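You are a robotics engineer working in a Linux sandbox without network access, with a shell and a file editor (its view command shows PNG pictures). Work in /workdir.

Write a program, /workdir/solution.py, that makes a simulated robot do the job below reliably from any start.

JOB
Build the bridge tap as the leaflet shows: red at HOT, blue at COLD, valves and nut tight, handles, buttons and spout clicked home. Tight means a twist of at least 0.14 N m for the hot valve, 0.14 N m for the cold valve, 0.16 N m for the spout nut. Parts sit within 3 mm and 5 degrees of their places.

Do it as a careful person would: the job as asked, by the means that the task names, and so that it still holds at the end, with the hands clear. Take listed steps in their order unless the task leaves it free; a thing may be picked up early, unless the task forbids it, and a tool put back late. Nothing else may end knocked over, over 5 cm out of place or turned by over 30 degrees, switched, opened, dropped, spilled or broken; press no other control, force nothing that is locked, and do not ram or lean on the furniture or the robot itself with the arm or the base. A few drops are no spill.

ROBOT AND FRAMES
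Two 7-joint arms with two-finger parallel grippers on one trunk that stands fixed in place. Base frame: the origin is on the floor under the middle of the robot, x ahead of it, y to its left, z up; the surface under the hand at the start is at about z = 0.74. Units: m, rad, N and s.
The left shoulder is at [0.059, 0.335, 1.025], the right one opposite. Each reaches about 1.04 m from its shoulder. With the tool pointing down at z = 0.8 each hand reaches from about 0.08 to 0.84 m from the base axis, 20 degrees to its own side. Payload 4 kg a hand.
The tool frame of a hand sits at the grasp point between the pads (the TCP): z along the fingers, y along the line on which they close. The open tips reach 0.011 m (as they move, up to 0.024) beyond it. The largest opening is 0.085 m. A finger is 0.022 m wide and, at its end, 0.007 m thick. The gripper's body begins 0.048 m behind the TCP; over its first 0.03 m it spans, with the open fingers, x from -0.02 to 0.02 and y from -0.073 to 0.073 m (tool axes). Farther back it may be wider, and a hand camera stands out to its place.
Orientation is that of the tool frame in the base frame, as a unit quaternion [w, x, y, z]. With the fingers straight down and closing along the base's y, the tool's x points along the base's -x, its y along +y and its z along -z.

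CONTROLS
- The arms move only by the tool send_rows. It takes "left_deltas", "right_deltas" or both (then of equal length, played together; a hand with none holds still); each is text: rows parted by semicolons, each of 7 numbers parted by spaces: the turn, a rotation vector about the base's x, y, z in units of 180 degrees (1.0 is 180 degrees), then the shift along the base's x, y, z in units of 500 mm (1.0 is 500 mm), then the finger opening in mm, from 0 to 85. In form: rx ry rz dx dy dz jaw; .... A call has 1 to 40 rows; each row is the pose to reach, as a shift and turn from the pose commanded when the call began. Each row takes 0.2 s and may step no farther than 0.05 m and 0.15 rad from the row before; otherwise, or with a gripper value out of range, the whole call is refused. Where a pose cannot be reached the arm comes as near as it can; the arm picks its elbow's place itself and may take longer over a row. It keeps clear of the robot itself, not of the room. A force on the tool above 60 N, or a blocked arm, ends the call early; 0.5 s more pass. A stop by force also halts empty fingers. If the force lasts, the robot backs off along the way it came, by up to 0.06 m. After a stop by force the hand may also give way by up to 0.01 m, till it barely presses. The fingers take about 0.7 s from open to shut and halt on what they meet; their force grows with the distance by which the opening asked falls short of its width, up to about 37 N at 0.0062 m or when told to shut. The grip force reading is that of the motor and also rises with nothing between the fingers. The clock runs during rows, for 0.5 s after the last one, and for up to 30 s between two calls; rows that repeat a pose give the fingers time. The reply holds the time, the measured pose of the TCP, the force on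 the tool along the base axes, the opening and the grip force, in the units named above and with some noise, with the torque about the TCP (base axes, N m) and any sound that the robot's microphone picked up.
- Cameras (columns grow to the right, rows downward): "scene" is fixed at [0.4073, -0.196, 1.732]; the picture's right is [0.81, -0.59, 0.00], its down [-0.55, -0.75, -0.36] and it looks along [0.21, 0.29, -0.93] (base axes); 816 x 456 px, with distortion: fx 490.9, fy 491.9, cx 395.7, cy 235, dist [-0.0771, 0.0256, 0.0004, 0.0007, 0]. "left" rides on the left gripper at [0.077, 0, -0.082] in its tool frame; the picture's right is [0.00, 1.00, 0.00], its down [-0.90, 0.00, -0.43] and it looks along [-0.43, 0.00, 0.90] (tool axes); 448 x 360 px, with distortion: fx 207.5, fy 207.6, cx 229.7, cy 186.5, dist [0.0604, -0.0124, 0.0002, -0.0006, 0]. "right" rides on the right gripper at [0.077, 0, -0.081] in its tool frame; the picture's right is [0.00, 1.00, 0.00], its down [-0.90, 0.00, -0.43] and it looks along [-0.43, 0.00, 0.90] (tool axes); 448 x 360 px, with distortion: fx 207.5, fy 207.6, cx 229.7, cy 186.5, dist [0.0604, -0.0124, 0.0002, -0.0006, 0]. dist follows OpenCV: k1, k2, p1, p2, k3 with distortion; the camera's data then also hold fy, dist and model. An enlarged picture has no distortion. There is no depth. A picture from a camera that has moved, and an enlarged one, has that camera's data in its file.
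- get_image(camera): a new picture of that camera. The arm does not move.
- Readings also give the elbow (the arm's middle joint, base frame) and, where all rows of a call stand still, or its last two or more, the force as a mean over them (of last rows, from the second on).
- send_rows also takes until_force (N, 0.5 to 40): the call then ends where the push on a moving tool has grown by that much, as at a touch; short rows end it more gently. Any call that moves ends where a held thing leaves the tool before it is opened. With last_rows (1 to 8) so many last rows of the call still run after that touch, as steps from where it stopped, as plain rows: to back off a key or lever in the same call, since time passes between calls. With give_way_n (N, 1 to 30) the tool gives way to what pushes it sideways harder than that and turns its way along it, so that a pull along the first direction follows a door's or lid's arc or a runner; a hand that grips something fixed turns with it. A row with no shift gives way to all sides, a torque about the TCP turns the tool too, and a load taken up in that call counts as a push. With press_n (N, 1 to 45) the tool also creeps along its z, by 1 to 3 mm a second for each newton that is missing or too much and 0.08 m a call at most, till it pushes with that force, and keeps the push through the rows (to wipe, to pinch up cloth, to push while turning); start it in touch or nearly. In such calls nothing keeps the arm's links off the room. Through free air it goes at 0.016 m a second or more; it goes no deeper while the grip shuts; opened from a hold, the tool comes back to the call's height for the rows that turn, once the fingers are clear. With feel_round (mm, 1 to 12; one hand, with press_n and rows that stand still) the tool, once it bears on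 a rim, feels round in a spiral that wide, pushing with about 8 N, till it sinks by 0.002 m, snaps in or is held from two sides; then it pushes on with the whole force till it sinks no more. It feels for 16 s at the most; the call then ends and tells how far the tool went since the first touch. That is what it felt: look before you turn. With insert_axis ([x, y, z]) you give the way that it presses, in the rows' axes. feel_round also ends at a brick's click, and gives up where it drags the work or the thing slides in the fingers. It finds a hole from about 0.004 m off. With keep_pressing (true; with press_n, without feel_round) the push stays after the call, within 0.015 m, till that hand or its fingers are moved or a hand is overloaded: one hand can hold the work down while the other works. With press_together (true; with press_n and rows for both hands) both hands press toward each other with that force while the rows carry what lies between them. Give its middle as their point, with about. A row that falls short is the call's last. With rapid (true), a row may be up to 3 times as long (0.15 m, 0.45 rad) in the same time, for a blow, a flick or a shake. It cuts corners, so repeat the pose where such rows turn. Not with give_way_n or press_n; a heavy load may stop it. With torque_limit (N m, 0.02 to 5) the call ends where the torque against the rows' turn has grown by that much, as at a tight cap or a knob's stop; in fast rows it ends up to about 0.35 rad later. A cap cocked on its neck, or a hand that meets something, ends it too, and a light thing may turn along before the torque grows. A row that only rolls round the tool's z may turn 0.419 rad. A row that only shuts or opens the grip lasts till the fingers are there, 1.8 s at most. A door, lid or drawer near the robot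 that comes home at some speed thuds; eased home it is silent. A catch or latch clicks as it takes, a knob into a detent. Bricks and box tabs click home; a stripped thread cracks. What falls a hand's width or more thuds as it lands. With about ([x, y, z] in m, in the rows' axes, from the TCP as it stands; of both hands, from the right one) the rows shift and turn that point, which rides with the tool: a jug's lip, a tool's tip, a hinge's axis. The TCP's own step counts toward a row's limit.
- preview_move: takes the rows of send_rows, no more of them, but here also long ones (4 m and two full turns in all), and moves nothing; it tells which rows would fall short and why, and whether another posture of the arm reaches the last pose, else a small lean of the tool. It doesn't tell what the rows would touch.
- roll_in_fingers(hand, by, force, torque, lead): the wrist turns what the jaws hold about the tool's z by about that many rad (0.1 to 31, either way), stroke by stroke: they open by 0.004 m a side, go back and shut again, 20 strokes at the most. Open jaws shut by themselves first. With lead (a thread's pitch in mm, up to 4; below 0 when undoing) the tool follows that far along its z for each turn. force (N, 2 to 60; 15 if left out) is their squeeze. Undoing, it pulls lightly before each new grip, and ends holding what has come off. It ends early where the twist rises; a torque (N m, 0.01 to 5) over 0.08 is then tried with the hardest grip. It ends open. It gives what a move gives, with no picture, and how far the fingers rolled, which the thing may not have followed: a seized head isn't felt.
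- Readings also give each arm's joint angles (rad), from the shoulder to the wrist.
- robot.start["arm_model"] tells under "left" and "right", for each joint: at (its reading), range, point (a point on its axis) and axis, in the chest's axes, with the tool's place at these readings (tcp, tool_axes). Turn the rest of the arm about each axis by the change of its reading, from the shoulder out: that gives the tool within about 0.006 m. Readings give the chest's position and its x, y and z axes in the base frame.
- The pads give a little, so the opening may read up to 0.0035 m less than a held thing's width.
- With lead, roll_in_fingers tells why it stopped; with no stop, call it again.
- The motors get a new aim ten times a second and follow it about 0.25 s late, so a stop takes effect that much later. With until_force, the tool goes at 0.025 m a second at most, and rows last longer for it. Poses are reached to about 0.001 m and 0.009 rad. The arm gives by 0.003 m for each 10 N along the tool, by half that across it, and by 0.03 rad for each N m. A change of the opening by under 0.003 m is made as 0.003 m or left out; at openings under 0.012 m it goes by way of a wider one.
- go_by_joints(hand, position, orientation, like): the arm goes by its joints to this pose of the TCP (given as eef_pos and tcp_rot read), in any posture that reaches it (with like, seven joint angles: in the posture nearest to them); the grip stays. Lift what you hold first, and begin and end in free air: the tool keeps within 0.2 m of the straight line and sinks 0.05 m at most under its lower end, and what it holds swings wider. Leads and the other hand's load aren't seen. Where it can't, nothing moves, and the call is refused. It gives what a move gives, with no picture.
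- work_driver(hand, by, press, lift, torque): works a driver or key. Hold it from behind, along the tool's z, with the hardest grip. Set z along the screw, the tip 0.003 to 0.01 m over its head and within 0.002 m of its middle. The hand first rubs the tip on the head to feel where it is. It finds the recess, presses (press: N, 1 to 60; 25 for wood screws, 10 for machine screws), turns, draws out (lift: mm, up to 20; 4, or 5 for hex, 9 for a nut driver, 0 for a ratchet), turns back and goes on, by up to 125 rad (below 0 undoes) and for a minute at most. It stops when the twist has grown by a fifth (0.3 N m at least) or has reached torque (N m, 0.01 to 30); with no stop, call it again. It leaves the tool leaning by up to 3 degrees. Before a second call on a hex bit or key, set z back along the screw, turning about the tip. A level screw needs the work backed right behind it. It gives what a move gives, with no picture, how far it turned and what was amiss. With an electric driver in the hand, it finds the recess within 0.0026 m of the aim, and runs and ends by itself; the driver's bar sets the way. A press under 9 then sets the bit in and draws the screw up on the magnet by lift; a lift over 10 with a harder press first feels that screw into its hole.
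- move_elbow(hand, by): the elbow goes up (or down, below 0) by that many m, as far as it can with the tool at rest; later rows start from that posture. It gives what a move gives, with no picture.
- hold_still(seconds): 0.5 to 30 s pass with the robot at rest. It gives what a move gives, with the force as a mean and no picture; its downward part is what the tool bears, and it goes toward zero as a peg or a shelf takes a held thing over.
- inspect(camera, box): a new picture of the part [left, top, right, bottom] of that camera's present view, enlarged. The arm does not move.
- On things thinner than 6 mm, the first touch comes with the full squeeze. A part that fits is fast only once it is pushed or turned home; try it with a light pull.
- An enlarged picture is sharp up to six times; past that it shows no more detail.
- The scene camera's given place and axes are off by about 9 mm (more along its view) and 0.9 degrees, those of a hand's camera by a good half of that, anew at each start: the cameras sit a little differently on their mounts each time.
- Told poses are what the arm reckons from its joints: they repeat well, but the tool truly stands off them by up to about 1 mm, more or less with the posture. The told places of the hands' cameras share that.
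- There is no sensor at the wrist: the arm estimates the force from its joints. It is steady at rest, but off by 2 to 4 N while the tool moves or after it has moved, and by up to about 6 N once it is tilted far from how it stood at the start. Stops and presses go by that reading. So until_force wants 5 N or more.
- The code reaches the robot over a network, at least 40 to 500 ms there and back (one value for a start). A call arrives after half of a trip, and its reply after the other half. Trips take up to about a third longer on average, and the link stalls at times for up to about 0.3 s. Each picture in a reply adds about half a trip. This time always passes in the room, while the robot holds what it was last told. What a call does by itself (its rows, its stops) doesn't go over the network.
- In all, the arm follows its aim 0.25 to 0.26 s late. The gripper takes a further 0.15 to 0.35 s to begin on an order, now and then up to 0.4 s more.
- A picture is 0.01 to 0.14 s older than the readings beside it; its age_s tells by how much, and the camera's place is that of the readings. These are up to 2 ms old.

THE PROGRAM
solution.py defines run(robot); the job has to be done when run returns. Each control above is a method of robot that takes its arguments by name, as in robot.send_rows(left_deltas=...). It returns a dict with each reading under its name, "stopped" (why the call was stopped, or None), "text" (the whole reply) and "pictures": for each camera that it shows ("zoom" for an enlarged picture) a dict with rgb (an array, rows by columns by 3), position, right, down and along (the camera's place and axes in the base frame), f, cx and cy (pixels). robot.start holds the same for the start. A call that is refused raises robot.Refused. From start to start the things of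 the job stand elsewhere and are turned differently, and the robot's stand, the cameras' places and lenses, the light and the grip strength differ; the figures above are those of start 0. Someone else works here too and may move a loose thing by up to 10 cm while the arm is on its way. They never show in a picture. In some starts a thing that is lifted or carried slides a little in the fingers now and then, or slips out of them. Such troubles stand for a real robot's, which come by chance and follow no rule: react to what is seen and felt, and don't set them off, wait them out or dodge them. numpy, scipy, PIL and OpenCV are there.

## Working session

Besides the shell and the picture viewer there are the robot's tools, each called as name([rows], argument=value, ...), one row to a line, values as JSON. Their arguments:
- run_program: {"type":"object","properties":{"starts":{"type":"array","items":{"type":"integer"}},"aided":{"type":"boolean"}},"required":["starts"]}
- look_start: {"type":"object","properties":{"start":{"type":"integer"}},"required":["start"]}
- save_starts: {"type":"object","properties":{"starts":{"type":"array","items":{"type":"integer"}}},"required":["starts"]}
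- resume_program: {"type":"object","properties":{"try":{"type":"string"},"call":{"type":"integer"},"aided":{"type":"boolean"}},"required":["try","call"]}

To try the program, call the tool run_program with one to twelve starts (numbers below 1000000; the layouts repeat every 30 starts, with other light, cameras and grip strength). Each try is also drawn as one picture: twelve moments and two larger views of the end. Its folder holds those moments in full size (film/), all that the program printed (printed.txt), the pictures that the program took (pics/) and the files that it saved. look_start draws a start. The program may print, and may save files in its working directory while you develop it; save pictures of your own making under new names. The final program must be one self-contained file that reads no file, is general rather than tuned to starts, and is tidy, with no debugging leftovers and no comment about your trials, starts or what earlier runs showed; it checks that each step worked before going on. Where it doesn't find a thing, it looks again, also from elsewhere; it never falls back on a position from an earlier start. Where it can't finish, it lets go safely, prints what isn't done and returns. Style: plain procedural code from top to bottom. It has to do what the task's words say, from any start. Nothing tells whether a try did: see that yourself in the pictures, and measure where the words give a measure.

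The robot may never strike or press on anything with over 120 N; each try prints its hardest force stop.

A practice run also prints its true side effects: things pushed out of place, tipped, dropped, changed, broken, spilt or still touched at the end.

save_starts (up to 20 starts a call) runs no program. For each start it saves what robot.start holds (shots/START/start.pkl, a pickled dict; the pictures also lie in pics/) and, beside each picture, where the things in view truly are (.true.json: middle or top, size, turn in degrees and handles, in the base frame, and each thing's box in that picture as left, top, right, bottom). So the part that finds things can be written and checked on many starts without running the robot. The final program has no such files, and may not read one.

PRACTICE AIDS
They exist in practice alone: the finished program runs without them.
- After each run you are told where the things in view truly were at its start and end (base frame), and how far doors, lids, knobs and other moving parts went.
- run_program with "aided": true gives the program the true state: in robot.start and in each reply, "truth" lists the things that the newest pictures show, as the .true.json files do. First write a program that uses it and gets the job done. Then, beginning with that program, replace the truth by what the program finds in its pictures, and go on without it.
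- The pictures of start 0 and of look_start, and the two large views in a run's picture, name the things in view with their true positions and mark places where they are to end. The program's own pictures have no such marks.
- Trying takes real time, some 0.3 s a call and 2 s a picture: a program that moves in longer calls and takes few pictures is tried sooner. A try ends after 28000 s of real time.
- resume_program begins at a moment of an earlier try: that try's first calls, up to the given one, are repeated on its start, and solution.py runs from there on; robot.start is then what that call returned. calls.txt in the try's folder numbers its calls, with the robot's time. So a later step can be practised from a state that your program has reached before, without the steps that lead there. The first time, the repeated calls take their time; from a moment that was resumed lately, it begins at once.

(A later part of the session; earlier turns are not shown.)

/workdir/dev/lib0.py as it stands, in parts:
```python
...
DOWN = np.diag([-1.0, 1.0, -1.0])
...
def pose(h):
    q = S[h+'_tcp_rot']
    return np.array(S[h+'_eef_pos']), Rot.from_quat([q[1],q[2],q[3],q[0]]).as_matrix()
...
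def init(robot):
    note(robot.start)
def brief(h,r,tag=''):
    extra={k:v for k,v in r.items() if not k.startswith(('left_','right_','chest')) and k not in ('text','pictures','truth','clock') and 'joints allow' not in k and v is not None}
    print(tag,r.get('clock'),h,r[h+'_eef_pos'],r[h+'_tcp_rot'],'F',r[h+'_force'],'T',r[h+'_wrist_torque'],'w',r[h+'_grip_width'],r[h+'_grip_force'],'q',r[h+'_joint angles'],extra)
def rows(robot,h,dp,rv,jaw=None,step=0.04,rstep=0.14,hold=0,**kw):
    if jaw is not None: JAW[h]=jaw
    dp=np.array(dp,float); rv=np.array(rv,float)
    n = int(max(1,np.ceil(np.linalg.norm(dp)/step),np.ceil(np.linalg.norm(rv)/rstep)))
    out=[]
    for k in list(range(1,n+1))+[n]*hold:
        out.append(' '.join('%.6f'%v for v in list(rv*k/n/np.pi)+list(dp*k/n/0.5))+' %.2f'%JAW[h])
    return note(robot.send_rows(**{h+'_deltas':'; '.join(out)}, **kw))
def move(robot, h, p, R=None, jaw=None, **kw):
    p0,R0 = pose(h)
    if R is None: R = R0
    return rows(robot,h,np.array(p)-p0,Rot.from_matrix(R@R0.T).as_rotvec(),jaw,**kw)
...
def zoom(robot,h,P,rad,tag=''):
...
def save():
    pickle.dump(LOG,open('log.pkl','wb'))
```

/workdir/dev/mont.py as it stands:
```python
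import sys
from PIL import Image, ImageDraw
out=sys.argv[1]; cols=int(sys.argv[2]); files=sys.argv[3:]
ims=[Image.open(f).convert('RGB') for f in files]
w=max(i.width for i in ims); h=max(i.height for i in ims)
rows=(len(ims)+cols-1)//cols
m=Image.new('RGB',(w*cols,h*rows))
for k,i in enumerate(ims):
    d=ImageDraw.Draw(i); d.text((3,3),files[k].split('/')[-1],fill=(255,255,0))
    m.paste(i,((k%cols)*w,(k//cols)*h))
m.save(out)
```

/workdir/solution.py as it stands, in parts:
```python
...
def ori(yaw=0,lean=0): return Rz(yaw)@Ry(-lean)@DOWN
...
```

```bash
cd /workdir; d=$(ls -d runs/* | tail -1); echo $d; cut -c1-220 $d/printed.txt | head -23
```

```text
runs/009_start5
open 136.2 left [0.6667, 0.075, 0.8432] [0.001, -0.128, 0.992, -0.003] F [-1.3, 1.3, 0.1] T [-0.26, -0.22, 0.2] w 0.0337 0.1 q [0.483, 1.018, 0.244, 0.866, -0.22, 1.276, 2.597] {}
back 138.3 left [0.6671, 0.0748, 0.8437] [-0.001, 0.771, -0.637, 0.002] F [0.8, -0.9, 1.1] T [0.09, -0.11, 0.17] w 0.0337 0.1 q [0.679, 1.096, 0.824, 0.883, -0.726, 1.388, 1.319] {}
fwd 139.3 left [0.6669, 0.0745, 0.8436] [0.002, -0.703, 0.712, -0.002] F [-0.4, 0.2, 1.3] T [-0.06, 0.01, -0.06] w 0.0337 0.1 q [0.667, 1.087, 0.78, 0.881, -0.688, 1.375, 1.503] {}
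grip 140.7 left [0.6664, 0.0746, 0.8436] [0.001, -0.703, 0.711, -0.001] F [-2.2, -0.3, 1.2] T [0.06, -0.1, -0.02] w 0.0257 41.7 q [0.665, 1.087, 0.78, 0.881, -0.688, 1.377, 1.501] {}
[([0.666, 0.074, 0.823], -79.0, 0), ([0.666, -0.001, 0.792], -90.0, 0)]
88.4 [-0.02, 0.03, 0.24] [-0.6, -0.5, 0.1] [([0.666, 0.074, 0.823], -80.0, 0), ([0.666, -0.001, 0.792], -90.0, 0)] [] None
87.0 [0.03, 0.08, 0.31] [-0.3, -0.6, 0.7] [([0.666, 0.074, 0.823], -81.0, 0), ([0.666, -0.001, 0.792], -90.0, 0)] [] None
85.5 [0.08, -0.13, 0.36] [-0.4, -0.5, -0.1] [([0.666, 0.074, 0.823], -83.0, 0), ([0.666, -0.001, 0.792], -90.0, 0)] [] None
83.9 [-0.04, -0.1, 0.29] [-2.2, -0.6, 2.2] [([0.666, 0.074, 0.823], -84.0, 0), ([0.666, -0.001, 0.792], -90.0, 0)] [] None
82.8 [-0.07, -0.21, 0.35] [-1.5, -0.4, 1.3] [([0.666, 0.074, 0.823], -85.0, 0), ([0.666, -0.001, 0.792], -90.0, 0)] [] None
81.1 [0.06, 0.01, 0.3] [-0.9, -0.6, 0.9] [([0.666, 0.074, 0.823], -87.0, 0), ([0.666, -0.001, 0.792], -90.0, 0)] [] None
79.7 [-0.04, -0.07, 0.25] [-0.4, -0.5, 0.1] [([0.666, 0.075, 0.823], -88.0, 0), ([0.666, -0.001, 0.792], -90.0, 0)] [] None
78.6 [0.03, -0.02, 0.22] [-2.3, 0.2, -0.1] [([0.666, 0.074, 0.823], -90.0, 0), ([0.666, -0.001, 0.792], -90.0, 0)] [] None
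77.9 [0.02, 0.02, 0.64] [-2.0, -0.2, 0.0] [([0.666, 0.074, 0.823], -90.0, 0), ([0.666, -0.001, 0.792], -90.0, 0)] [] None
76.4 [-0.11, -0.01, 0.96] [0.2, -0.6, -0.2] [([0.666, 0.075, 0.823], -90.0, 0), ([0.666, 0.0, 0.792], -90.0, 0)] [] None
75.0 [-0.21, -0.29, 0.88] [-1.1, -0.1, 0.7] [([0.666, 0.075, 0.823], -90.0, 0), ([0.666, 0.0, 0.792], -90.0, 0)] [] None
73.6 [-0.08, -0.27, 0.77] [-0.9, -0.8, 0.1] [([0.666, 0.075, 0.823], -90.0, 0), ([0.666, 0.0, 0.792], -90.0, 0)] [] None
71.9 [-0.1, -0.34, 0.81] [-0.5, -0.5, 0.3] [([0.666, 0.075, 0.823], -90.0, 0), ([0.666, 0.0, 0.792], -90.0, 0)] [] None
70.3 [0.09, -0.22, 0.85] [0.1, -0.7, -0.5] [([0.666, 0.075, 0.823], -90.0, 0), ([0.666, 0.0, 0.792], -90.0, 0)] [] None
69.2 [0.05, -0.04, 0.82] [0.4, 0.7, 0.5] [([0.666, 0.074, 0.823], -90.0, 0), ([0.666, 0.0, 0.792], -90.0, 0)] [] None
67.4 [0.11, -0.14, 0.7] [0.4, -0.8, 0.1] [([0.666, 0.074, 0.823], -90.0, 0), ([0.666, -0.001, 0.792], -90.0, 0)] [] None
66.3 [0.14, -0.11, 0.61] [0.7, -0.4, 0.0] [([0.666, 0.074, 0.823], -90.0, 0), ([0.666, -0.001, 0.792], -90.0, 0)] [] None
64.7 [-0.12, 0.01, 0.6] [0.9, 0.2, 0.4] [([0.666, 0.074, 0.823], -90.0, 0), ([0.666, -0.001, 0.792], -90.0, 0)] [] None
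```

```bash
cd /workdir; cat dev/lib0.py > solution.py; cat >> solution.py <<'EOF'
def T(r,*names):
    print('    truth',[(t['name'],t['centre'],t['yaw'],t['tilt']) for t in r['truth'] if t['name'] in names])
def fine(robot,h,p,R,jaw=None):
    r=move(robot,h,p,R,jaw)
    return move(robot,h,p,R,jaw)
def inhand(robot,h,d=0.02,rad=0.035):
    p,R=pose(h); zoom(robot,h,p+R@[0,0,d],rad,'inhand')
def carry(robot,h,name,src,zg,dst,zh,opening,R=DOWN,R2=None,up=0.90):
    if R2 is None: R2=R
    move(robot,h,[src[0],src[1],zg+0.04],R,opening)
    r=fine(robot,h,[src[0],src[1],zg],R); brief(h,r,name+' at')
    r=rows(robot,h,[0,0,0],[0,0,0],0); brief(h,r,'grip'); T(r,name)
    r=rows(robot,h,[0,0,0.02],[0,0,0],step=0.01)
    r=move(robot,h,[src[0]-0.04,src[1]*0.9,up],R); brief(h,r,'lift'); T(r,name)
    inhand(robot,h)
    move(robot,h,[dst[0],dst[1],up],R2)
    r=fine(robot,h,[dst[0],dst[1],zh],R2); brief(h,r,'over'); T(r,name,'tap body')
def push(robot,h,name,n,hold=12):
    r=rows(robot,h,[0,0,0],[0,0,0],hold=hold,press_n=n); brief(h,r,'press %g'%n); T(r,name)
def leave(robot,h,name,opening):
    r=rows(robot,h,[0,0,0],[0,0,0],opening); brief(h,r,'open')
    r=rows(robot,h,[-0.0,0,0.05],[0,0,0]); T(r,name,'tap body')
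def run(robot):
    init(robot); h='left'
    rows(robot,h,[0,0,0],[0,0,0],42)
    rows(robot,h,[0,0,0.06],[0,0,0])
    move(robot,h,[0.55,0.10,0.88],DOWN)
    for w in (42,23):
        move(robot,h,[0.55,0.10,0.782],DOWN,w)
        r=rows(robot,h,[0,0,0],[0,0,0],hold=12,press_n=7); brief(h,r,'touch %d'%w)
    move(robot,h,[0.55,0.10,0.88],DOWN)
    move(robot,h,[0.596,0.27,0.88],DOWN)
    carry(robot,h,'valve shroud',[0.596,0.27],0.778,[0.6672,0.0745],0.882,56)
    push(robot,h,'valve shroud',7,22); inhand(robot,h); leave(robot,h,'valve shroud',56)
    move(robot,h,[0.70,0.2,0.89],DOWN)
    carry(robot,h,'bearing ring',[0.756,0.27],0.776,[0.6672,-0.0006],0.865,56,up=0.875)
    push(robot,h,'bearing ring',7,16); inhand(robot,h); leave(robot,h,'bearing ring',56)
    move(robot,h,[0.45,0.3,1.0],DOWN)
    h='right'
    move(robot,h,[0.57,-0.185,0.9],DOWN)
    carry(robot,h,'spout nut',[0.571,-0.1845],0.778,[0.667,0.0002],0.867,56,up=0.875)
    push(robot,h,'spout nut',7); inhand(robot,h)
    for k in range(8):
        r=rows(robot,h,[0,0,0],[0,0,-4.2],rstep=0.4,press_n=6,torque_limit=0.5); brief(h,r,'turn'); T(r,'spout nut','tap body')
        if r['stopped']: break
        z=pose(h)[0][2]
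        r=move(robot,h,[0.667,0.0002,z],None,50)
        r=rows(robot,h,[0,0,0],[0,0,4.2],rstep=0.4); brief(h,r,'back')
        r=move(robot,h,[0.667,0.0002,z],DOWN)
        r=rows(robot,h,[0,0,0],[0,0,0],0); brief(h,r,'grip')
    inhand(robot,h)
    leave(robot,h,'spout nut',56)
    save()
EOF
```

```text
(no output)
```

resume_program(try="009_start5", call=64, aided=true)

```text
start 5: the program ran to its end; ended at 378 s after 95 calls; force stops 0; side effects: none; picture: runs/010_start5/film.png
truly, at the start (base frame, m): valve shroud middle [0.595, 0.27, 0.763], turned -90.0 degrees; valve shroud middle [0.675, 0.27, 0.763], turned -90.0 degrees; bearing ring middle [0.755, 0.27, 0.755], turned -90.0 degrees; hot valve middle [0.66, 0.18, 0.783], turned -90.0 degrees; hot handle middle [0.595, -0.28, 0.764], turned -90.0 degrees; hot button middle [0.765, 0.18, 0.775], turned -90.0 degrees; cold valve middle [0.595, 0.18, 0.783], turned -90.0 degrees; cold handle middle [0.695, -0.28, 0.764], turned -70.0 degrees; cold button middle [0.715, 0.18, 0.775], turned -90.0 degrees; spout nut middle [0.57, -0.185, 0.759], turned -90.0 degrees; swivel spout middle [0.82, -0.074, 0.828], turned 180.0 degrees; tap body middle [0.665, 0.0, 0.792], turned -90.0 degrees; tap board middle [0.685, 0.0, 0.761], turned -90.0 degrees
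truly, at the end (base frame, m): valve shroud middle [0.666, 0.074, 0.825], turned -97.0 degrees; valve shroud middle [0.675, 0.27, 0.763], turned -90.0 degrees; bearing ring middle [0.665, -0.001, 0.821], turned -89.0 degrees; hot valve middle [0.666, 0.074, 0.823], turned -90.0 degrees; hot button middle [0.765, 0.18, 0.775], turned -90.0 degrees; cold valve middle [0.595, 0.18, 0.783], turned -90.0 degrees; cold handle middle [0.695, -0.28, 0.764], turned -70.0 degrees; cold button middle [0.715, 0.18, 0.775], turned -90.0 degrees; spout nut middle [0.569, -0.186, 0.759], turned -90.0 degrees; swivel spout middle [0.821, -0.074, 0.828], turned 180.0 degrees; tap body middle [0.666, -0.001, 0.792], turned -90.0 degrees; tap board middle [0.685, 0.0, 0.761], turned -90.0 degrees; tap leaflet middle [0.975, 0.0, 0.873], turned -90.0 degrees
[-0.07, -0.01, -0.05] w 0.0503 0.0 q [0.312, 1.232, -0.89, 0.565, 0.824, 1.536, 2.398] {}
grip 321.5 right [0.6666, 0.0001, 0.8582] [-0.001, 0.003, 1.0, -0.001] F [-0.5, -0.6, -0.6] T [0.1, -0.08, -0.09] w 0.0 33.5 q [0.319, 1.229, -0.888, 0.546, 0.82, 1.552, 2.402] {}
turn 328.5 right [0.6686, 0.0004, 0.8579] [-0.002, 0.862, -0.507, 0.003] F [0.0, -1.5, 7.2] T [-0.06, -0.18, 0.02] w 0.0 31.8 q [0.44, 1.133, -0.23, 0.574, 0.213, 1.44, -1.63] {}
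    truth [('spout nut', [0.569, -0.186, 0.759], -90.0, 0), ('tap body', [0.666, -0.001, 0.792], -90.0, 0)]
back 335.1 right [0.6647, 0.0002, 0.8523] [0.001, 0.002, 1.0, 0.0] F [-1.6, -0.7, 1.1] T [-0.03, -0.13, -0.13] w 0.05 0.1 q [0.309, 1.223, -0.88, 0.586, 0.813, 1.52, 2.388] {}
grip 337.7 right [0.667, -0.0003, 0.8588] [0.001, -0.001, 1.0, -0.001] F [-0.1, -0.2, -0.3] T [0.06, -0.02, -0.15] w 0.0 33.9 q [0.318, 1.223, -0.876, 0.557, 0.81, 1.543, 2.407] {}
turn 348.4 right [0.6684, 0.0004, 0.8579] [-0.003, 0.863, -0.504, 0.004] F [-3.0, -1.6, 8.1] T [-0.18, -0.21, -0.01] w 0.0 31.4 q [0.443, 1.129, -0.22, 0.581, 0.204, 1.435, -1.621] {}
    truth [('spout nut', [0.569, -0.186, 0.759], -90.0, 0), ('tap body', [0.666, -0.001, 0.792], -90.0, 0)]
back 355.0 right [0.6659, -0.0003, 0.8522] [0.001, -0.001, 1.0, -0.002] F [-0.2, 1.5, 0.6] T [-0.27, -0.09, 0.03] w 0.05 0.1 q [0.326, 1.21, -0.785, 0.578, 0.73, 1.506, 2.419] {}
grip 357.7 right [0.6669, 0.0004, 0.8582] [-0.002, 0.001, 1.0, 0.001] F [-1.1, -1.4, 0.0] T [0.13, -0.11, -0.02] w 0.0 33.2 q [0.332, 1.21, -0.787, 0.552, 0.723, 1.527, 2.429] {}
turn 365.0 right [0.6681, -0.0, 0.8578] [0.002, 0.862, -0.507, 0.002] F [0.2, 0.0, 3.3] T [-0.09, -0.11, -0.01] w 0.0 33.6 q [0.468, 1.133, -0.12, 0.562, 0.115, 1.452, -1.595] {}
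    truth [('spout nut', [0.569, -0.186, 0.759], -90.0, 0), ('tap body', [0.666, -0.001, 0.792], -90.0, 0)]
back 371.5 right [0.6657, 0.0003, 0.8531] [-0.002, 0.001, 1.0, 0.002] F [-1.4, -2.8, 0.2] T [0.38, -0.28, 0.07] w 0.05 0.0 q [0.314, 1.223, -0.86, 0.571, 0.791, 1.525, 2.403] {}
grip 374.2 right [0.6671, 0.0005, 0.8582] [-0.002, 0.001, 1.0, -0.001] F [-1.0, -1.2, 0.8] T [0.2, -0.17, -0.03] w 0.0 33.5 q [0.326, 1.225, -0.855, 0.539, 0.789, 1.548, 2.416] {}
open 376.4 right [0.6672, 0.0005, 0.8583] [-0.002, 0.001, 1.0, -0.001] F [-1.1, -1.2, 0.8] T [0.18, -0.18, -0.01] w 0.0564 0.1 q [0.326, 1.225, -0.855, 0.539, 0.789, 1.548, 2.416] {}
    truth [('spout nut', [0.569, -0.186, 0.759], -90.0, 0), ('tap body', [0.666, -0.001, 0.792], -90.0, 0)]
```

```bash
cd /workdir; d=$(ls -d runs/* | tail -1); echo $d; cut -c1-330 $d/printed.txt | head -60;  python3 dev/mont.py pics/a.png 4 $d/pics/*_zoom.png
```

```text
runs/010_start5
touch 42 161.9 left [0.55, 0.0996, 0.7742] [0.0, -0.002, 1.0, 0.001] F [-2.0, 0.4, 7.1] T [-0.24, -0.07, 0.22] w 0.0417 0.2 q [0.515, 0.85, 0.134, 1.492, -0.138, 0.808, 2.808] {}
touch 23 166.7 left [0.5495, 0.1008, 0.7759] [0.001, 0.002, 1.0, 0.0] F [-2.1, 1.0, 7.0] T [-0.06, -0.03, 0.07] w 0.0231 0.1 q [0.51, 0.845, 0.126, 1.501, -0.131, 0.803, 2.812] {}
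valve shroud at 173.6 left [0.5954, 0.2703, 0.7784] [-0.003, 0.002, 1.0, 0.002] F [0.3, 0.4, 1.1] T [-0.13, -0.12, -0.04] w 0.0564 0.0 q [-0.049, 0.867, -0.278, 1.485, 0.29, 0.838, 2.813] {}
grip 175.2 left [0.5952, 0.2702, 0.7783] [-0.003, 0.002, 1.0, 0.002] F [0.2, 0.6, 1.4] T [-0.12, -0.08, -0.03] w 0.0408 41.8 q [-0.049, 0.867, -0.279, 1.485, 0.29, 0.838, 2.813] {}
    truth [('valve shroud', [0.595, 0.27, 0.763], -90.0, 0), ('valve shroud', [0.675, 0.27, 0.763], -90.0, 0)]
lift 177.8 left [0.5558, 0.2426, 0.9003] [0.0, -0.002, 1.0, -0.001] F [0.0, -1.3, 0.0] T [0.06, -0.15, 0.11] w 0.0408 41.5 q [-0.045, 0.625, -0.354, 1.517, 0.236, 1.04, 2.772] {}
    truth [('valve shroud', [0.556, 0.242, 0.885], -90.0, 1), ('valve shroud', [0.675, 0.27, 0.763], -90.0, 0)]
over 182.3 left [0.6672, 0.0742, 0.882] [-0.003, 0.001, 1.0, 0.0] F [0.2, -0.3, -0.7] T [-0.08, -0.03, 0.04] w 0.0408 42.0 q [0.298, 1.016, -0.304, 0.768, 0.26, 1.391, 2.634] {}
    truth [('valve shroud', [0.668, 0.074, 0.867], -90.0, 0), ('valve shroud', [0.675, 0.27, 0.763], -90.0, 0), ('tap body', [0.666, -0.001, 0.792], -90.0, 0)]
press 7 187.7 left [0.6666, 0.074, 0.8403] [-0.003, 0.001, 1.0, 0.0] F [-2.2, 1.5, 7.4] T [-0.11, -0.04, 0.09] w 0.0408 42.0 q [0.291, 1.049, -0.302, 0.838, 0.271, 1.292, 2.62] {}
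    truth [('valve shroud', [0.667, 0.074, 0.825], -97.0, 0), ('valve shroud', [0.675, 0.27, 0.763], -90.0, 0)]
open 189.9 left [0.6666, 0.0741, 0.8403] [-0.003, 0.001, 1.0, 0.0] F [-0.2, 0.4, 1.7] T [-0.04, -0.14, 0.04] w 0.0568 0.0 q [0.291, 1.047, -0.304, 0.838, 0.271, 1.292, 2.62] {}
    truth [('valve shroud', [0.667, 0.074, 0.825], -97.0, 0), ('valve shroud', [0.675, 0.27, 0.763], -90.0, 0), ('tap body', [0.666, -0.001, 0.792], -90.0, 0)]
bearing ring at 196.5 left [0.7563, 0.2702, 0.7758] [0.0, 0.001, 1.0, -0.003] F [0.0, 0.8, 0.5] T [-0.13, -0.09, 0.16] w 0.0568 0.2 q [0.003, 1.244, -0.314, 0.606, 0.3, 1.318, 2.96] {}
grip 198.4 left [0.7564, 0.2703, 0.7762] [0.0, 0.001, 1.0, -0.003] F [-0.1, 0.8, 0.5] T [-0.13, -0.1, 0.16] w 0.042 41.7 q [0.003, 1.244, -0.314, 0.606, 0.3, 1.318, 2.96] {}
    truth [('bearing ring', [0.755, 0.27, 0.755], -90.0, 0)]
lift 201.1 left [0.7164, 0.2426, 0.8746] [-0.001, 0.001, 1.0, 0.001] F [0.4, -0.9, 1.4] T [0.11, 0.03, 0.1] w 0.042 41.6 q [0.024, 1.031, -0.333, 0.766, 0.291, 1.381, 2.885] {}
    truth [('bearing ring', [0.716, 0.242, 0.854], -90.0, 0)]
over 205.8 left [0.6664, -0.0, 0.8644] [0.001, 0.004, 1.0, 0.003] F [-0.6, 0.9, 0.2] T [-0.16, -0.28, 0.2] w 0.0417 40.0 q [0.426, 1.14, -0.319, 0.553, 0.297, 1.475, 2.555] {}
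    truth [('bearing ring', [0.668, 0.0, 0.844], -97.0, 3), ('tap body', [0.666, -0.001, 0.792], -90.0, 0)]
press 7 210.0 left [0.6674, -0.0005, 0.8591] [-0.002, 0.003, 1.0, 0.0] F [-1.4, 0.7, 6.8] T [-0.09, -0.18, -0.03] w 0.0417 40.7 q [0.421, 1.148, -0.323, 0.552, 0.293, 1.47, 2.559] {}
    truth [('bearing ring', [0.669, -0.001, 0.838], -97.0, 0)]
open 212.4 left [0.6673, -0.0005, 0.8591] [-0.002, 0.003, 1.0, 0.0] F [-0.9, -0.2, -0.1] T [-0.04, -0.24, -0.03] w 0.0564 0.1 q [0.421, 1.147, -0.323, 0.553, 0.293, 1.468, 2.559] {}
    truth [('bearing ring', [0.669, -0.001, 0.832], -95.0, 31), ('tap body', [0.666, -0.001, 0.792], -90.0, 0)]
spout nut at 222.5 right [0.5714, -0.1854, 0.7773] [0.0, 0.0, 1.0, 0.0] F [-1.8, -1.4, -0.4] T [0.24, -0.3, 0.08] w 0.0564 0.1 q [-0.126, 0.97, -0.73, 1.513, 0.744, 0.951, 2.307] {}
grip 224.3 right [0.5713, -0.185, 0.7774] [0.0, 0.0, 1.0, 0.0] F [-1.6, -1.3, -0.6] T [0.24, -0.3, 0.12] w 0.0408 41.3 q [-0.124, 0.97, -0.731, 1.513, 0.744, 0.951, 2.307] {}
    truth [('spout nut', [0.57, -0.185, 0.759], -90.0, 0)]
lift 227.1 right [0.5307, -0.1658, 0.875] [0.002, 0.0, 1.0, 0.0] F [-0.4, -1.8, 0.2] T [0.13, 0.03, -0.11] w 0.0 33.7 q [-0.141, 0.778, -0.829, 1.56, 0.628, 1.084, 2.297] {}
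    truth [('spout nut', [0.569, -0.186, 0.759], -90.0, 0)]
over 233.1 right [0.6667, 0.0001, 0.8667] [0.003, 0.0, 1.0, 0.0] F [-0.7, 0.0, 1.0] T [-0.31, 0.01, -0.07] w 0.0 34.0 q [0.344, 1.185, -0.719, 0.555, 0.66, 1.52, 2.443] {}
    truth [('spout nut', [0.569, -0.186, 0.759], -90.0, 0), ('tap body', [0.666, -0.001, 0.792], -90.0, 0)]
press 7 236.4 right [0.6669, 0.001, 0.858] [0.004, 0.0, 1.0, 0.001] F [-3.4, -1.7, 6.8] T [0.13, -0.28, -0.04] w 0.0 31.9 q [0.34, 1.192, -0.716, 0.571, 0.66, 1.497, 2.438] {}
    truth [('spout nut', [0.569, -0.186, 0.759], -90.0, 0)]
turn 243.9 right [0.669, 0.0011, 0.8578] [-0.003, 0.864, -0.504, 0.002] F [2.5, -0.1, 4.6] T [-0.1, 0.02, 0.0] w 0.0 33.3 q [0.48, 1.124, -0.065, 0.574, 0.058, 1.436, -1.571] {}
    truth [('spout nut', [0.569, -0.186, 0.759], -90.0, 0), ('tap body', [0.666, -0.001, 0.792], -90.0, 0)]
back 250.3 right [0.6651, -0.0008, 0.8521] [0.002, -0.001, 1.0, 0.001] F [-1.1, -0.3, 0.0] T [-0.02, -0.2, -0.1] w 0.0503 0.1 q [0.302, 1.223, -0.895, 0.597, 0.827, 1.518, 2.386] {}
grip 253.8 right [0.6673, 0.0009, 0.8595] [0.002, 0.002, 1.0, -0.002] F [-1.0, -0.3, 0.7] T [-0.01, -0.24, -0.01] w 0.0 32.3 q [0.323, 1.229, -0.887, 0.545, 0.824, 1.552, 2.402] {}
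turn 260.8 right [0.669, 0.0011, 0.8575] [-0.005, 0.862, -0.507, 0.002] F [-1.0, -1.9, 7.7] T [0.19, -0.22, -0.09] w 0.0 32.0 q [0.436, 1.133, -0.241, 0.578, 0.218, 1.435, -1.632] {}
    truth [('spout nut', [0.569, -0.186, 0.759], -90.0, 0), ('tap body', [0.666, -0.001, 0.792], -90.0, 0)]
back 267.2 right [0.6651, 0.0, 0.853] [0.003, 0.0, 1.0, -0.001] F [0.2, -1.1, 0.6] T [0.14, -0.01, -0.09] w 0.0503 0.0 q [0.304, 1.23, -0.918, 0.586, 0.852, 1.531, 2.381] {}
grip 269.8 right [0.6666, 0.0005, 0.8577] [-0.002, 0.002, 1.0, -0.001] F [-1.5, -0.7, 0.2] T [0.02, -0.27, -0.01] w 0.0 33.7 q [0.316, 1.236, -0.915, 0.545, 0.845, 1.557, 2.4] {}
turn 277.0 right [0.6675, -0.001, 0.8576] [-0.001, 0.862, -0.508, 0.003] F [-1.1, -1.2, 6.9] T [-0.1, -0.04, 0.12] w 0.0 32.0 q [0.433, 1.131, -0.255, 0.583, 0.237, 1.44, -1.639] {}
    truth [('spout nut', [0.569, -0.186, 0.759], -90.0, 0), ('tap body', [0.666, -0.001, 0.792], -90.0, 0)]
back 283.7 right [0.6658, 0.0012, 0.8525] [-0.003, 0.001, 1.0, -0.001] F [0.0, -1.6, 0.7] T [0.17, -0.01, 0.03] w 0.0503 0.0 q [0.312, 1.25, -0.948, 0.548, 0.878, 1.559, 2.389] {}
grip 286.6 right [0.6678, 0.0004, 0.8582] [0.001, 0.003, 1.0, -0.001] F [-1.6, -1.8, -1.2] T [0.31, -0.31, -0.14] w 0.0 33.2 q [0.312, 1.241, -0.944, 0.546, 0.876, 1.56, 2.389] {}
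turn 294.8 right [0.6687, 0.0006, 0.8578] [-0.002, 0.862, -0.506, 0.001] F [-1.1, -1.3, 5.1] T [0.09, -0.38, -0.06] w 0.0 32.6 q [0.426, 1.145, -0.3, 0.557, 0.274, 1.457, -1.644] {}
    truth [('spout nut', [0.569, -0.186, 0.759], -90.0, 0), ('tap body', [0.666, -0.001, 0.792], -90.0, 0)]
back 301.3 right [0.666, -0.0004, 0.8526] [0.001, -0.001, 1.0, 0.002] F [-1.5, -2.5, 0.1] T [0.25, -0.17, 0.04] w 0.05 0.0 q [0.298, 1.241, -0.953, 0.579, 0.88, 1.539, 2.382] {}
grip 304.0 right [0.6668, 0.0006, 0.8581] [0.0, 0.001, 1.0, -0.004] F [-1.2, -1.1, -0.8] T [0.09, -0.12, -0.09] w 0.0 33.8 q [0.316, 1.241, -0.946, 0.543, 0.88, 1.566, 2.391] {}
turn 312.3 right [0.668, 0.0007, 0.8577] [-0.005, 0.861, -0.508, 0.005] F [-1.5, -1.8, 8.3] T [0.15, -0.05, 0.04] w 0.0 33.9 q [0.422, 1.129, -0.297, 0.595, 0.274, 1.428, -1.656] {}
    truth [('spout nut', [0.569, -0.186, 0.759], -90.0, 0), ('tap body', [0.666, -0.001, 0.792], -90.0, 0)]
back 318.7 right [0.666, -0.0001, 0.853] [-0.001, 0.0, 1.0, -0.001] F [-1.0, 0.1, -0.2] T [-0.07, -0.01, -0.05] w 0.0503 0.0 q [0.312, 1.232, -0.89, 0.565, 0.824, 1.536, 2.398] {}
grip 321.5 right [0.6666, 0.0001, 0.8582] [-0.001, 0.003, 1.0, -0.001] F [-0.5, -0.6, -0.6] T [0.1, -0.08, -0.09] w 0.0 33.5 q [0.319, 1.229, -0.888, 0.546, 0.82, 1.552, 2.402] {}
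turn 328.5 right [0.6686, 0.0004, 0.8579] [-0.002, 0.862, -0.507, 0.003] F [0.0, -1.5, 7.2] T [-0.06, -0.18, 0.02] w 0.0 31.8 q [0.44, 1.133, -0.23, 0.574, 0.213, 1.44, -1.63] {}
    truth [('spout nut', [0.569, -0.186, 0.759], -90.0, 0), ('tap body', [0.666, -0.001, 0.792], -90.0, 0)]
back 335.1 right [0.6647, 0.0002, 0.8523] [0.001, 0.002, 1.0, 0.0] F [-1.6, -0.7, 1.1] T [-0.03, -0.13, -0.13] w 0.05 0.1 q [0.309, 1.223, -0.88, 0.586, 0.813, 1.52, 2.388] {}
grip 337.7 right [0.667, -0.0003, 0.8588] [0.001, -0.001, 1.0, -0.001] F [-0.1, -0.2, -0.3] T [0.06, -0.02, -0.15] w 0.0 33.9 q [0.318, 1.223, -0.876, 0.557, 0.81, 1.543, 2.407] {}
turn 348.4 right [0.6684, 0.0004, 0.8579] [-0.003, 0.863, -0.504, 0.004] F [-3.0, -1.6, 8.1] T [-0.18, -0.21, -0.01] w 0.0 31.4 q [0.443, 1.129, -0.22, 0.581, 0.204, 1.435, -1.621] {}
    truth [('spout nut', [0.569, -0.186, 0.759], -90.0, 0), ('tap body', [0.666, -0.001, 0.792], -90.0, 0)]
back 355.0 right [0.6659, -0.0003, 0.8522] [0.001, -0.001, 1.0, -0.002] F [-0.2, 1.5, 0.6] T [-0.27, -0.09, 0.03] w 0.05 0.1 q [0.326, 1.21, -0.785, 0.578, 0.73, 1.506, 2.419] {}
```

View /workdir/pics/a.png

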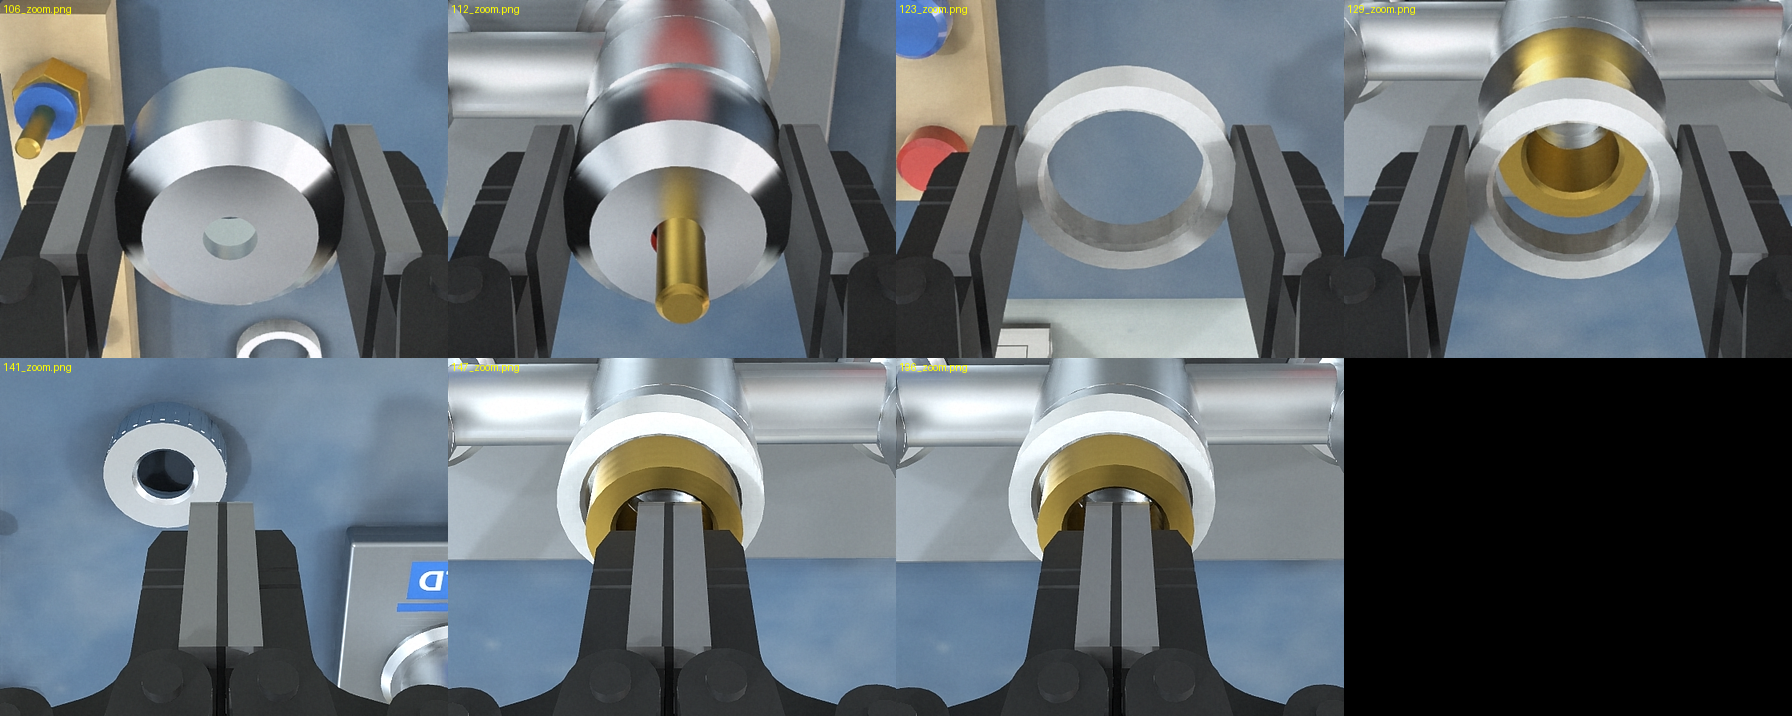

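```bash
cd /workdir; awk '$1>=100 && $1<=122' runs/010_start5/calls.txt | tr '\n' ';'
```

```text
100 210.3 s inspect;101 212.4 s send_rows;102 213.6 s send_rows;103 216.6 s send_rows;104 219.2 s send_rows;105 220.5 s send_rows;106 221.5 s send_rows;107 222.5 s send_rows;108 224.3 s send_rows;109 225.8 s send_rows;110 227.1 s send_rows;111 227.4 s inspect;112 230.4 s send_rows;113 231.3 s send_rows;114 233.1 s send_rows;115 236.4 s send_rows;116 236.7 s inspect;117 243.9 s send_rows;118 245.4 s send_rows;119 250.3 s send_rows;120 251.2 s send_rows;121 253.8 s send_rows;122 260.8 s send_rows;
```

```bash
cd /workdir; tail -2 runs/010_start5/calls.txt; sed -i 's/^def run(robot):/def run_old(robot):/' solution.py; cat >> solution.py <<'EOF'
def steps(robot,h,name,dz,n,fmax):
    for k in range(n):
        r=rows(robot,h,[0,0,-dz],[0,0,0]); 
        ex={k:v for k,v in r.items() if not k.startswith(('left_','right_','chest')) and k not in ('text','pictures','truth','clock') and 'joints allow' not in k and v is not None}
        print('   ',r[h+'_eef_pos'],r[h+'_force'],[(t['centre'],t['yaw'],t['tilt']) for t in r['truth'] if t['name']==name],ex)
        if r[h+'_force'][2]>fmax: break
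def run(robot):
    init(robot); h='right'
    move(robot,h,[0.57,-0.185,0.9],DOWN)
    carry(robot,h,'spout nut',[0.570,-0.1855],0.778,[0.667,0.0002],0.864,56,up=0.875)
    steps(robot,h,'spout nut',0.002,10,8); inhand(robot,h)
    for k in range(8):
        r=rows(robot,h,[0,0,-0.001],[0,0,-4.2],rstep=0.4,torque_limit=0.5); brief(h,r,'turn'); T(r,'spout nut','tap body')
        if r['stopped']: break
        r=rows(robot,h,[0,0,0],[0,0,0],50)
        r=rows(robot,h,[0,0,0],[0,0,4.2],rstep=0.4); brief(h,r,'back')
        r=rows(robot,h,[0,0,0],[0,0,0],0)
    for k in range(8):
        r=rows(robot,h,[0,0,0],[0,0,-0.02]); print(r[h+'_wrist_torque'],r[h+'_tcp_rot'],end=' '); T(r,'spout nut','tap body')
        if r[h+'_wrist_torque'][2]>0.7: break
    inhand(robot,h)
    leave(robot,h,'spout nut',56)
    R=ori(0.5,0.2); off=R@[0,0,0.0195]
    move(robot,h,[0.58,-0.25,0.92],R)
    carry(robot,h,'hot handle',np.array([0.596,-0.2795])-off[:2],0.7735-off[2],np.array([0.667,0.0748])-off[:2],0.879-off[2],38,R,up=0.91)
    steps(robot,h,'hot handle',0.002,18,45); inhand(robot,h)
    leave(robot,h,'hot handle',38)
    move(robot,h,[0.55,-0.25,1.0],DOWN)
    h='left'
    R=ori(-0.2,0.1); off=R@[0,0,0.0205]
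    move(robot,h,[0.70,0.2,0.90],R)
    carry(robot,h,'hot button',np.array([0.7662,0.1796])-off[:2],0.779-off[2],np.array([0.6672,0.0742])-off[:2],0.881-off[2],36,R,up=0.915)
    steps(robot,h,'hot button',0.002,14,45); inhand(robot,h)
    leave(robot,h,'hot button',36)
    move(robot,h,[0.45,0.3,1.0],DOWN)
    save()
EOF
```

```text
158 376.4 s send_rows
159 377.8 s send_rows
```

resume_program(try="010_start5", call=159, aided=true)

```text
start 5: the program ran to its end; ended at 490 s after 90 calls; force stops 0; side effects: none; picture: runs/011_start5/film.png
truly, at the start (base frame, m): valve shroud middle [0.595, 0.27, 0.763], turned -90.0 degrees; valve shroud middle [0.675, 0.27, 0.763], turned -90.0 degrees; bearing ring middle [0.755, 0.27, 0.755], turned -90.0 degrees; hot valve middle [0.66, 0.18, 0.783], turned -90.0 degrees; hot handle middle [0.595, -0.28, 0.764], turned -90.0 degrees; hot button middle [0.765, 0.18, 0.775], turned -90.0 degrees; cold valve middle [0.595, 0.18, 0.783], turned -90.0 degrees; cold handle middle [0.695, -0.28, 0.764], turned -70.0 degrees; cold button middle [0.715, 0.18, 0.775], turned -90.0 degrees; spout nut middle [0.57, -0.185, 0.759], turned -90.0 degrees; swivel spout middle [0.82, -0.074, 0.828], turned 180.0 degrees; tap body middle [0.665, 0.0, 0.792], turned -90.0 degrees; tap board middle [0.685, 0.0, 0.761], turned -90.0 degrees
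truly, at the end (base frame, m): valve shroud middle [0.667, 0.074, 0.825], turned -90.0 degrees; valve shroud middle [0.676, 0.27, 0.763], turned -90.0 degrees; bearing ring middle [0.665, 0.0, 0.821], turned -119.0 degrees; hot valve middle [0.666, 0.075, 0.823], turned -90.0 degrees; hot handle middle [0.667, 0.074, 0.853], turned -85.0 degrees; hot button middle [0.667, 0.074, 0.868], turned -90.0 degrees; cold valve middle [0.596, 0.18, 0.783], turned -90.0 degrees; cold handle middle [0.695, -0.28, 0.764], turned -70.0 degrees; cold button middle [0.716, 0.18, 0.775], turned -90.0 degrees; spout nut middle [0.724, 0.005, 0.771], turned 63.0 degrees; swivel spout middle [0.821, -0.074, 0.828], turned 179.0 degrees; tap body middle [0.666, 0.0, 0.792], turned -90.0 degrees; tap board middle [0.685, 0.0, 0.761], turned -90.0 degrees
-87.0, 0), ('tap body', [0.666, 0.0, 0.792], -90.0, 0)]
hot button at 461.9 left [0.7643, 0.1802, 0.7997] [0.05, 0.099, 0.994, -0.007] F [-1.0, 0.1, 0.1] T [0.07, -0.34, 0.02] w 0.036 0.1 q [0.099, 1.194, -0.393, 0.668, 0.387, 1.225, 2.991] {}
grip 463.4 left [0.7643, 0.1801, 0.7997] [0.049, 0.099, 0.994, -0.007] F [-1.0, 0.1, 0.0] T [0.06, -0.34, 0.02] w 0.0216 41.7 q [0.099, 1.194, -0.393, 0.668, 0.387, 1.225, 2.99] {}
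    truth [('hot button', [0.765, 0.179, 0.775], -90.0, 0)]
lift 466.4 left [0.7243, 0.1623, 0.916] [0.051, 0.1, 0.994, -0.003] F [0.0, -0.1, 0.4] T [-0.15, -0.1, 0.01] w 0.0216 41.8 q [0.119, 0.986, -0.414, 0.754, 0.37, 1.351, 2.937] {}
    truth [('hot button', [0.726, 0.162, 0.891], -90.0, 0)]
over 470.1 left [0.665, 0.0748, 0.9009] [0.049, 0.1, 0.994, -0.006] F [0.0, 0.6, 0.2] T [-0.23, -0.05, 0.0] w 0.0216 41.8 q [0.251, 0.915, -0.389, 0.951, 0.353, 1.236, 2.756] {}
    truth [('hot button', [0.666, 0.074, 0.876], -90.0, 0), ('tap body', [0.666, 0.0, 0.792], -90.0, 0)]
    [0.6639, 0.075, 0.8986] [-0.4, 0.1, -0.4] [([0.665, 0.074, 0.874], -90.0, 0)] {}
    [0.6642, 0.0749, 0.8966] [-0.7, 0.8, 0.8] [([0.666, 0.074, 0.872], -90.0, 0)] {}
    [0.6642, 0.075, 0.8942] [-0.9, 0.2, 0.5] [([0.665, 0.074, 0.87], -90.0, 0)] {}
    [0.6643, 0.0748, 0.8937] [-1.5, 0.9, 2.6] [([0.666, 0.074, 0.869], -90.0, 0)] {}
    [0.6646, 0.0744, 0.8936] [-1.8, 1.1, 5.2] [([0.666, 0.074, 0.869], -90.0, 0)] {}
    [0.6651, 0.0744, 0.8935] [-2.2, 0.5, 7.4] [([0.666, 0.074, 0.869], -90.0, 0)] {}
    [0.665, 0.0747, 0.8933] [-2.2, 1.5, 9.8] [([0.667, 0.074, 0.869], -90.0, 0)] {}
    [0.6651, 0.0747, 0.8932] [-3.2, 2.1, 12.3] [([0.667, 0.074, 0.869], -90.0, 0)] {}
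    [0.6651, 0.0747, 0.8931] [-4.3, 2.6, 14.9] [([0.667, 0.074, 0.869], -90.0, 0)] {}
    [0.6652, 0.0748, 0.8931] [-5.4, 3.1, 17.0] [([0.667, 0.074, 0.869], -90.0, 0)] {}
    [0.6652, 0.0748, 0.893] [-5.9, 3.4, 18.9] [([0.667, 0.074, 0.869], -90.0, 0)] {}
    [0.6653, 0.0749, 0.8929] [-7.0, 4.1, 21.5] [([0.667, 0.074, 0.869], -90.0, 1)] {}
    [0.6652, 0.0745, 0.8922] [-7.8, 4.4, 23.9] [([0.667, 0.074, 0.868], -90.0, 0)] {'heard': 'snap'}
    [0.6652, 0.0745, 0.8922] [-7.9, 4.6, 26.1] [([0.667, 0.074, 0.868], -90.0, 0)] {}
open 486.5 left [0.6653, 0.0747, 0.8923] [0.053, 0.099, 0.994, -0.006] F [-0.4, 0.9, 1.6] T [-0.23, -0.06, 0.09] w 0.0364 0.0 q [0.248, 0.916, -0.391, 0.979, 0.36, 1.199, 2.747] {}
    truth [('hot button', [0.667, 0.074, 0.868], -90.0, 0), ('tap body', [0.666, 0.0, 0.792], -90.0, 0)]
```

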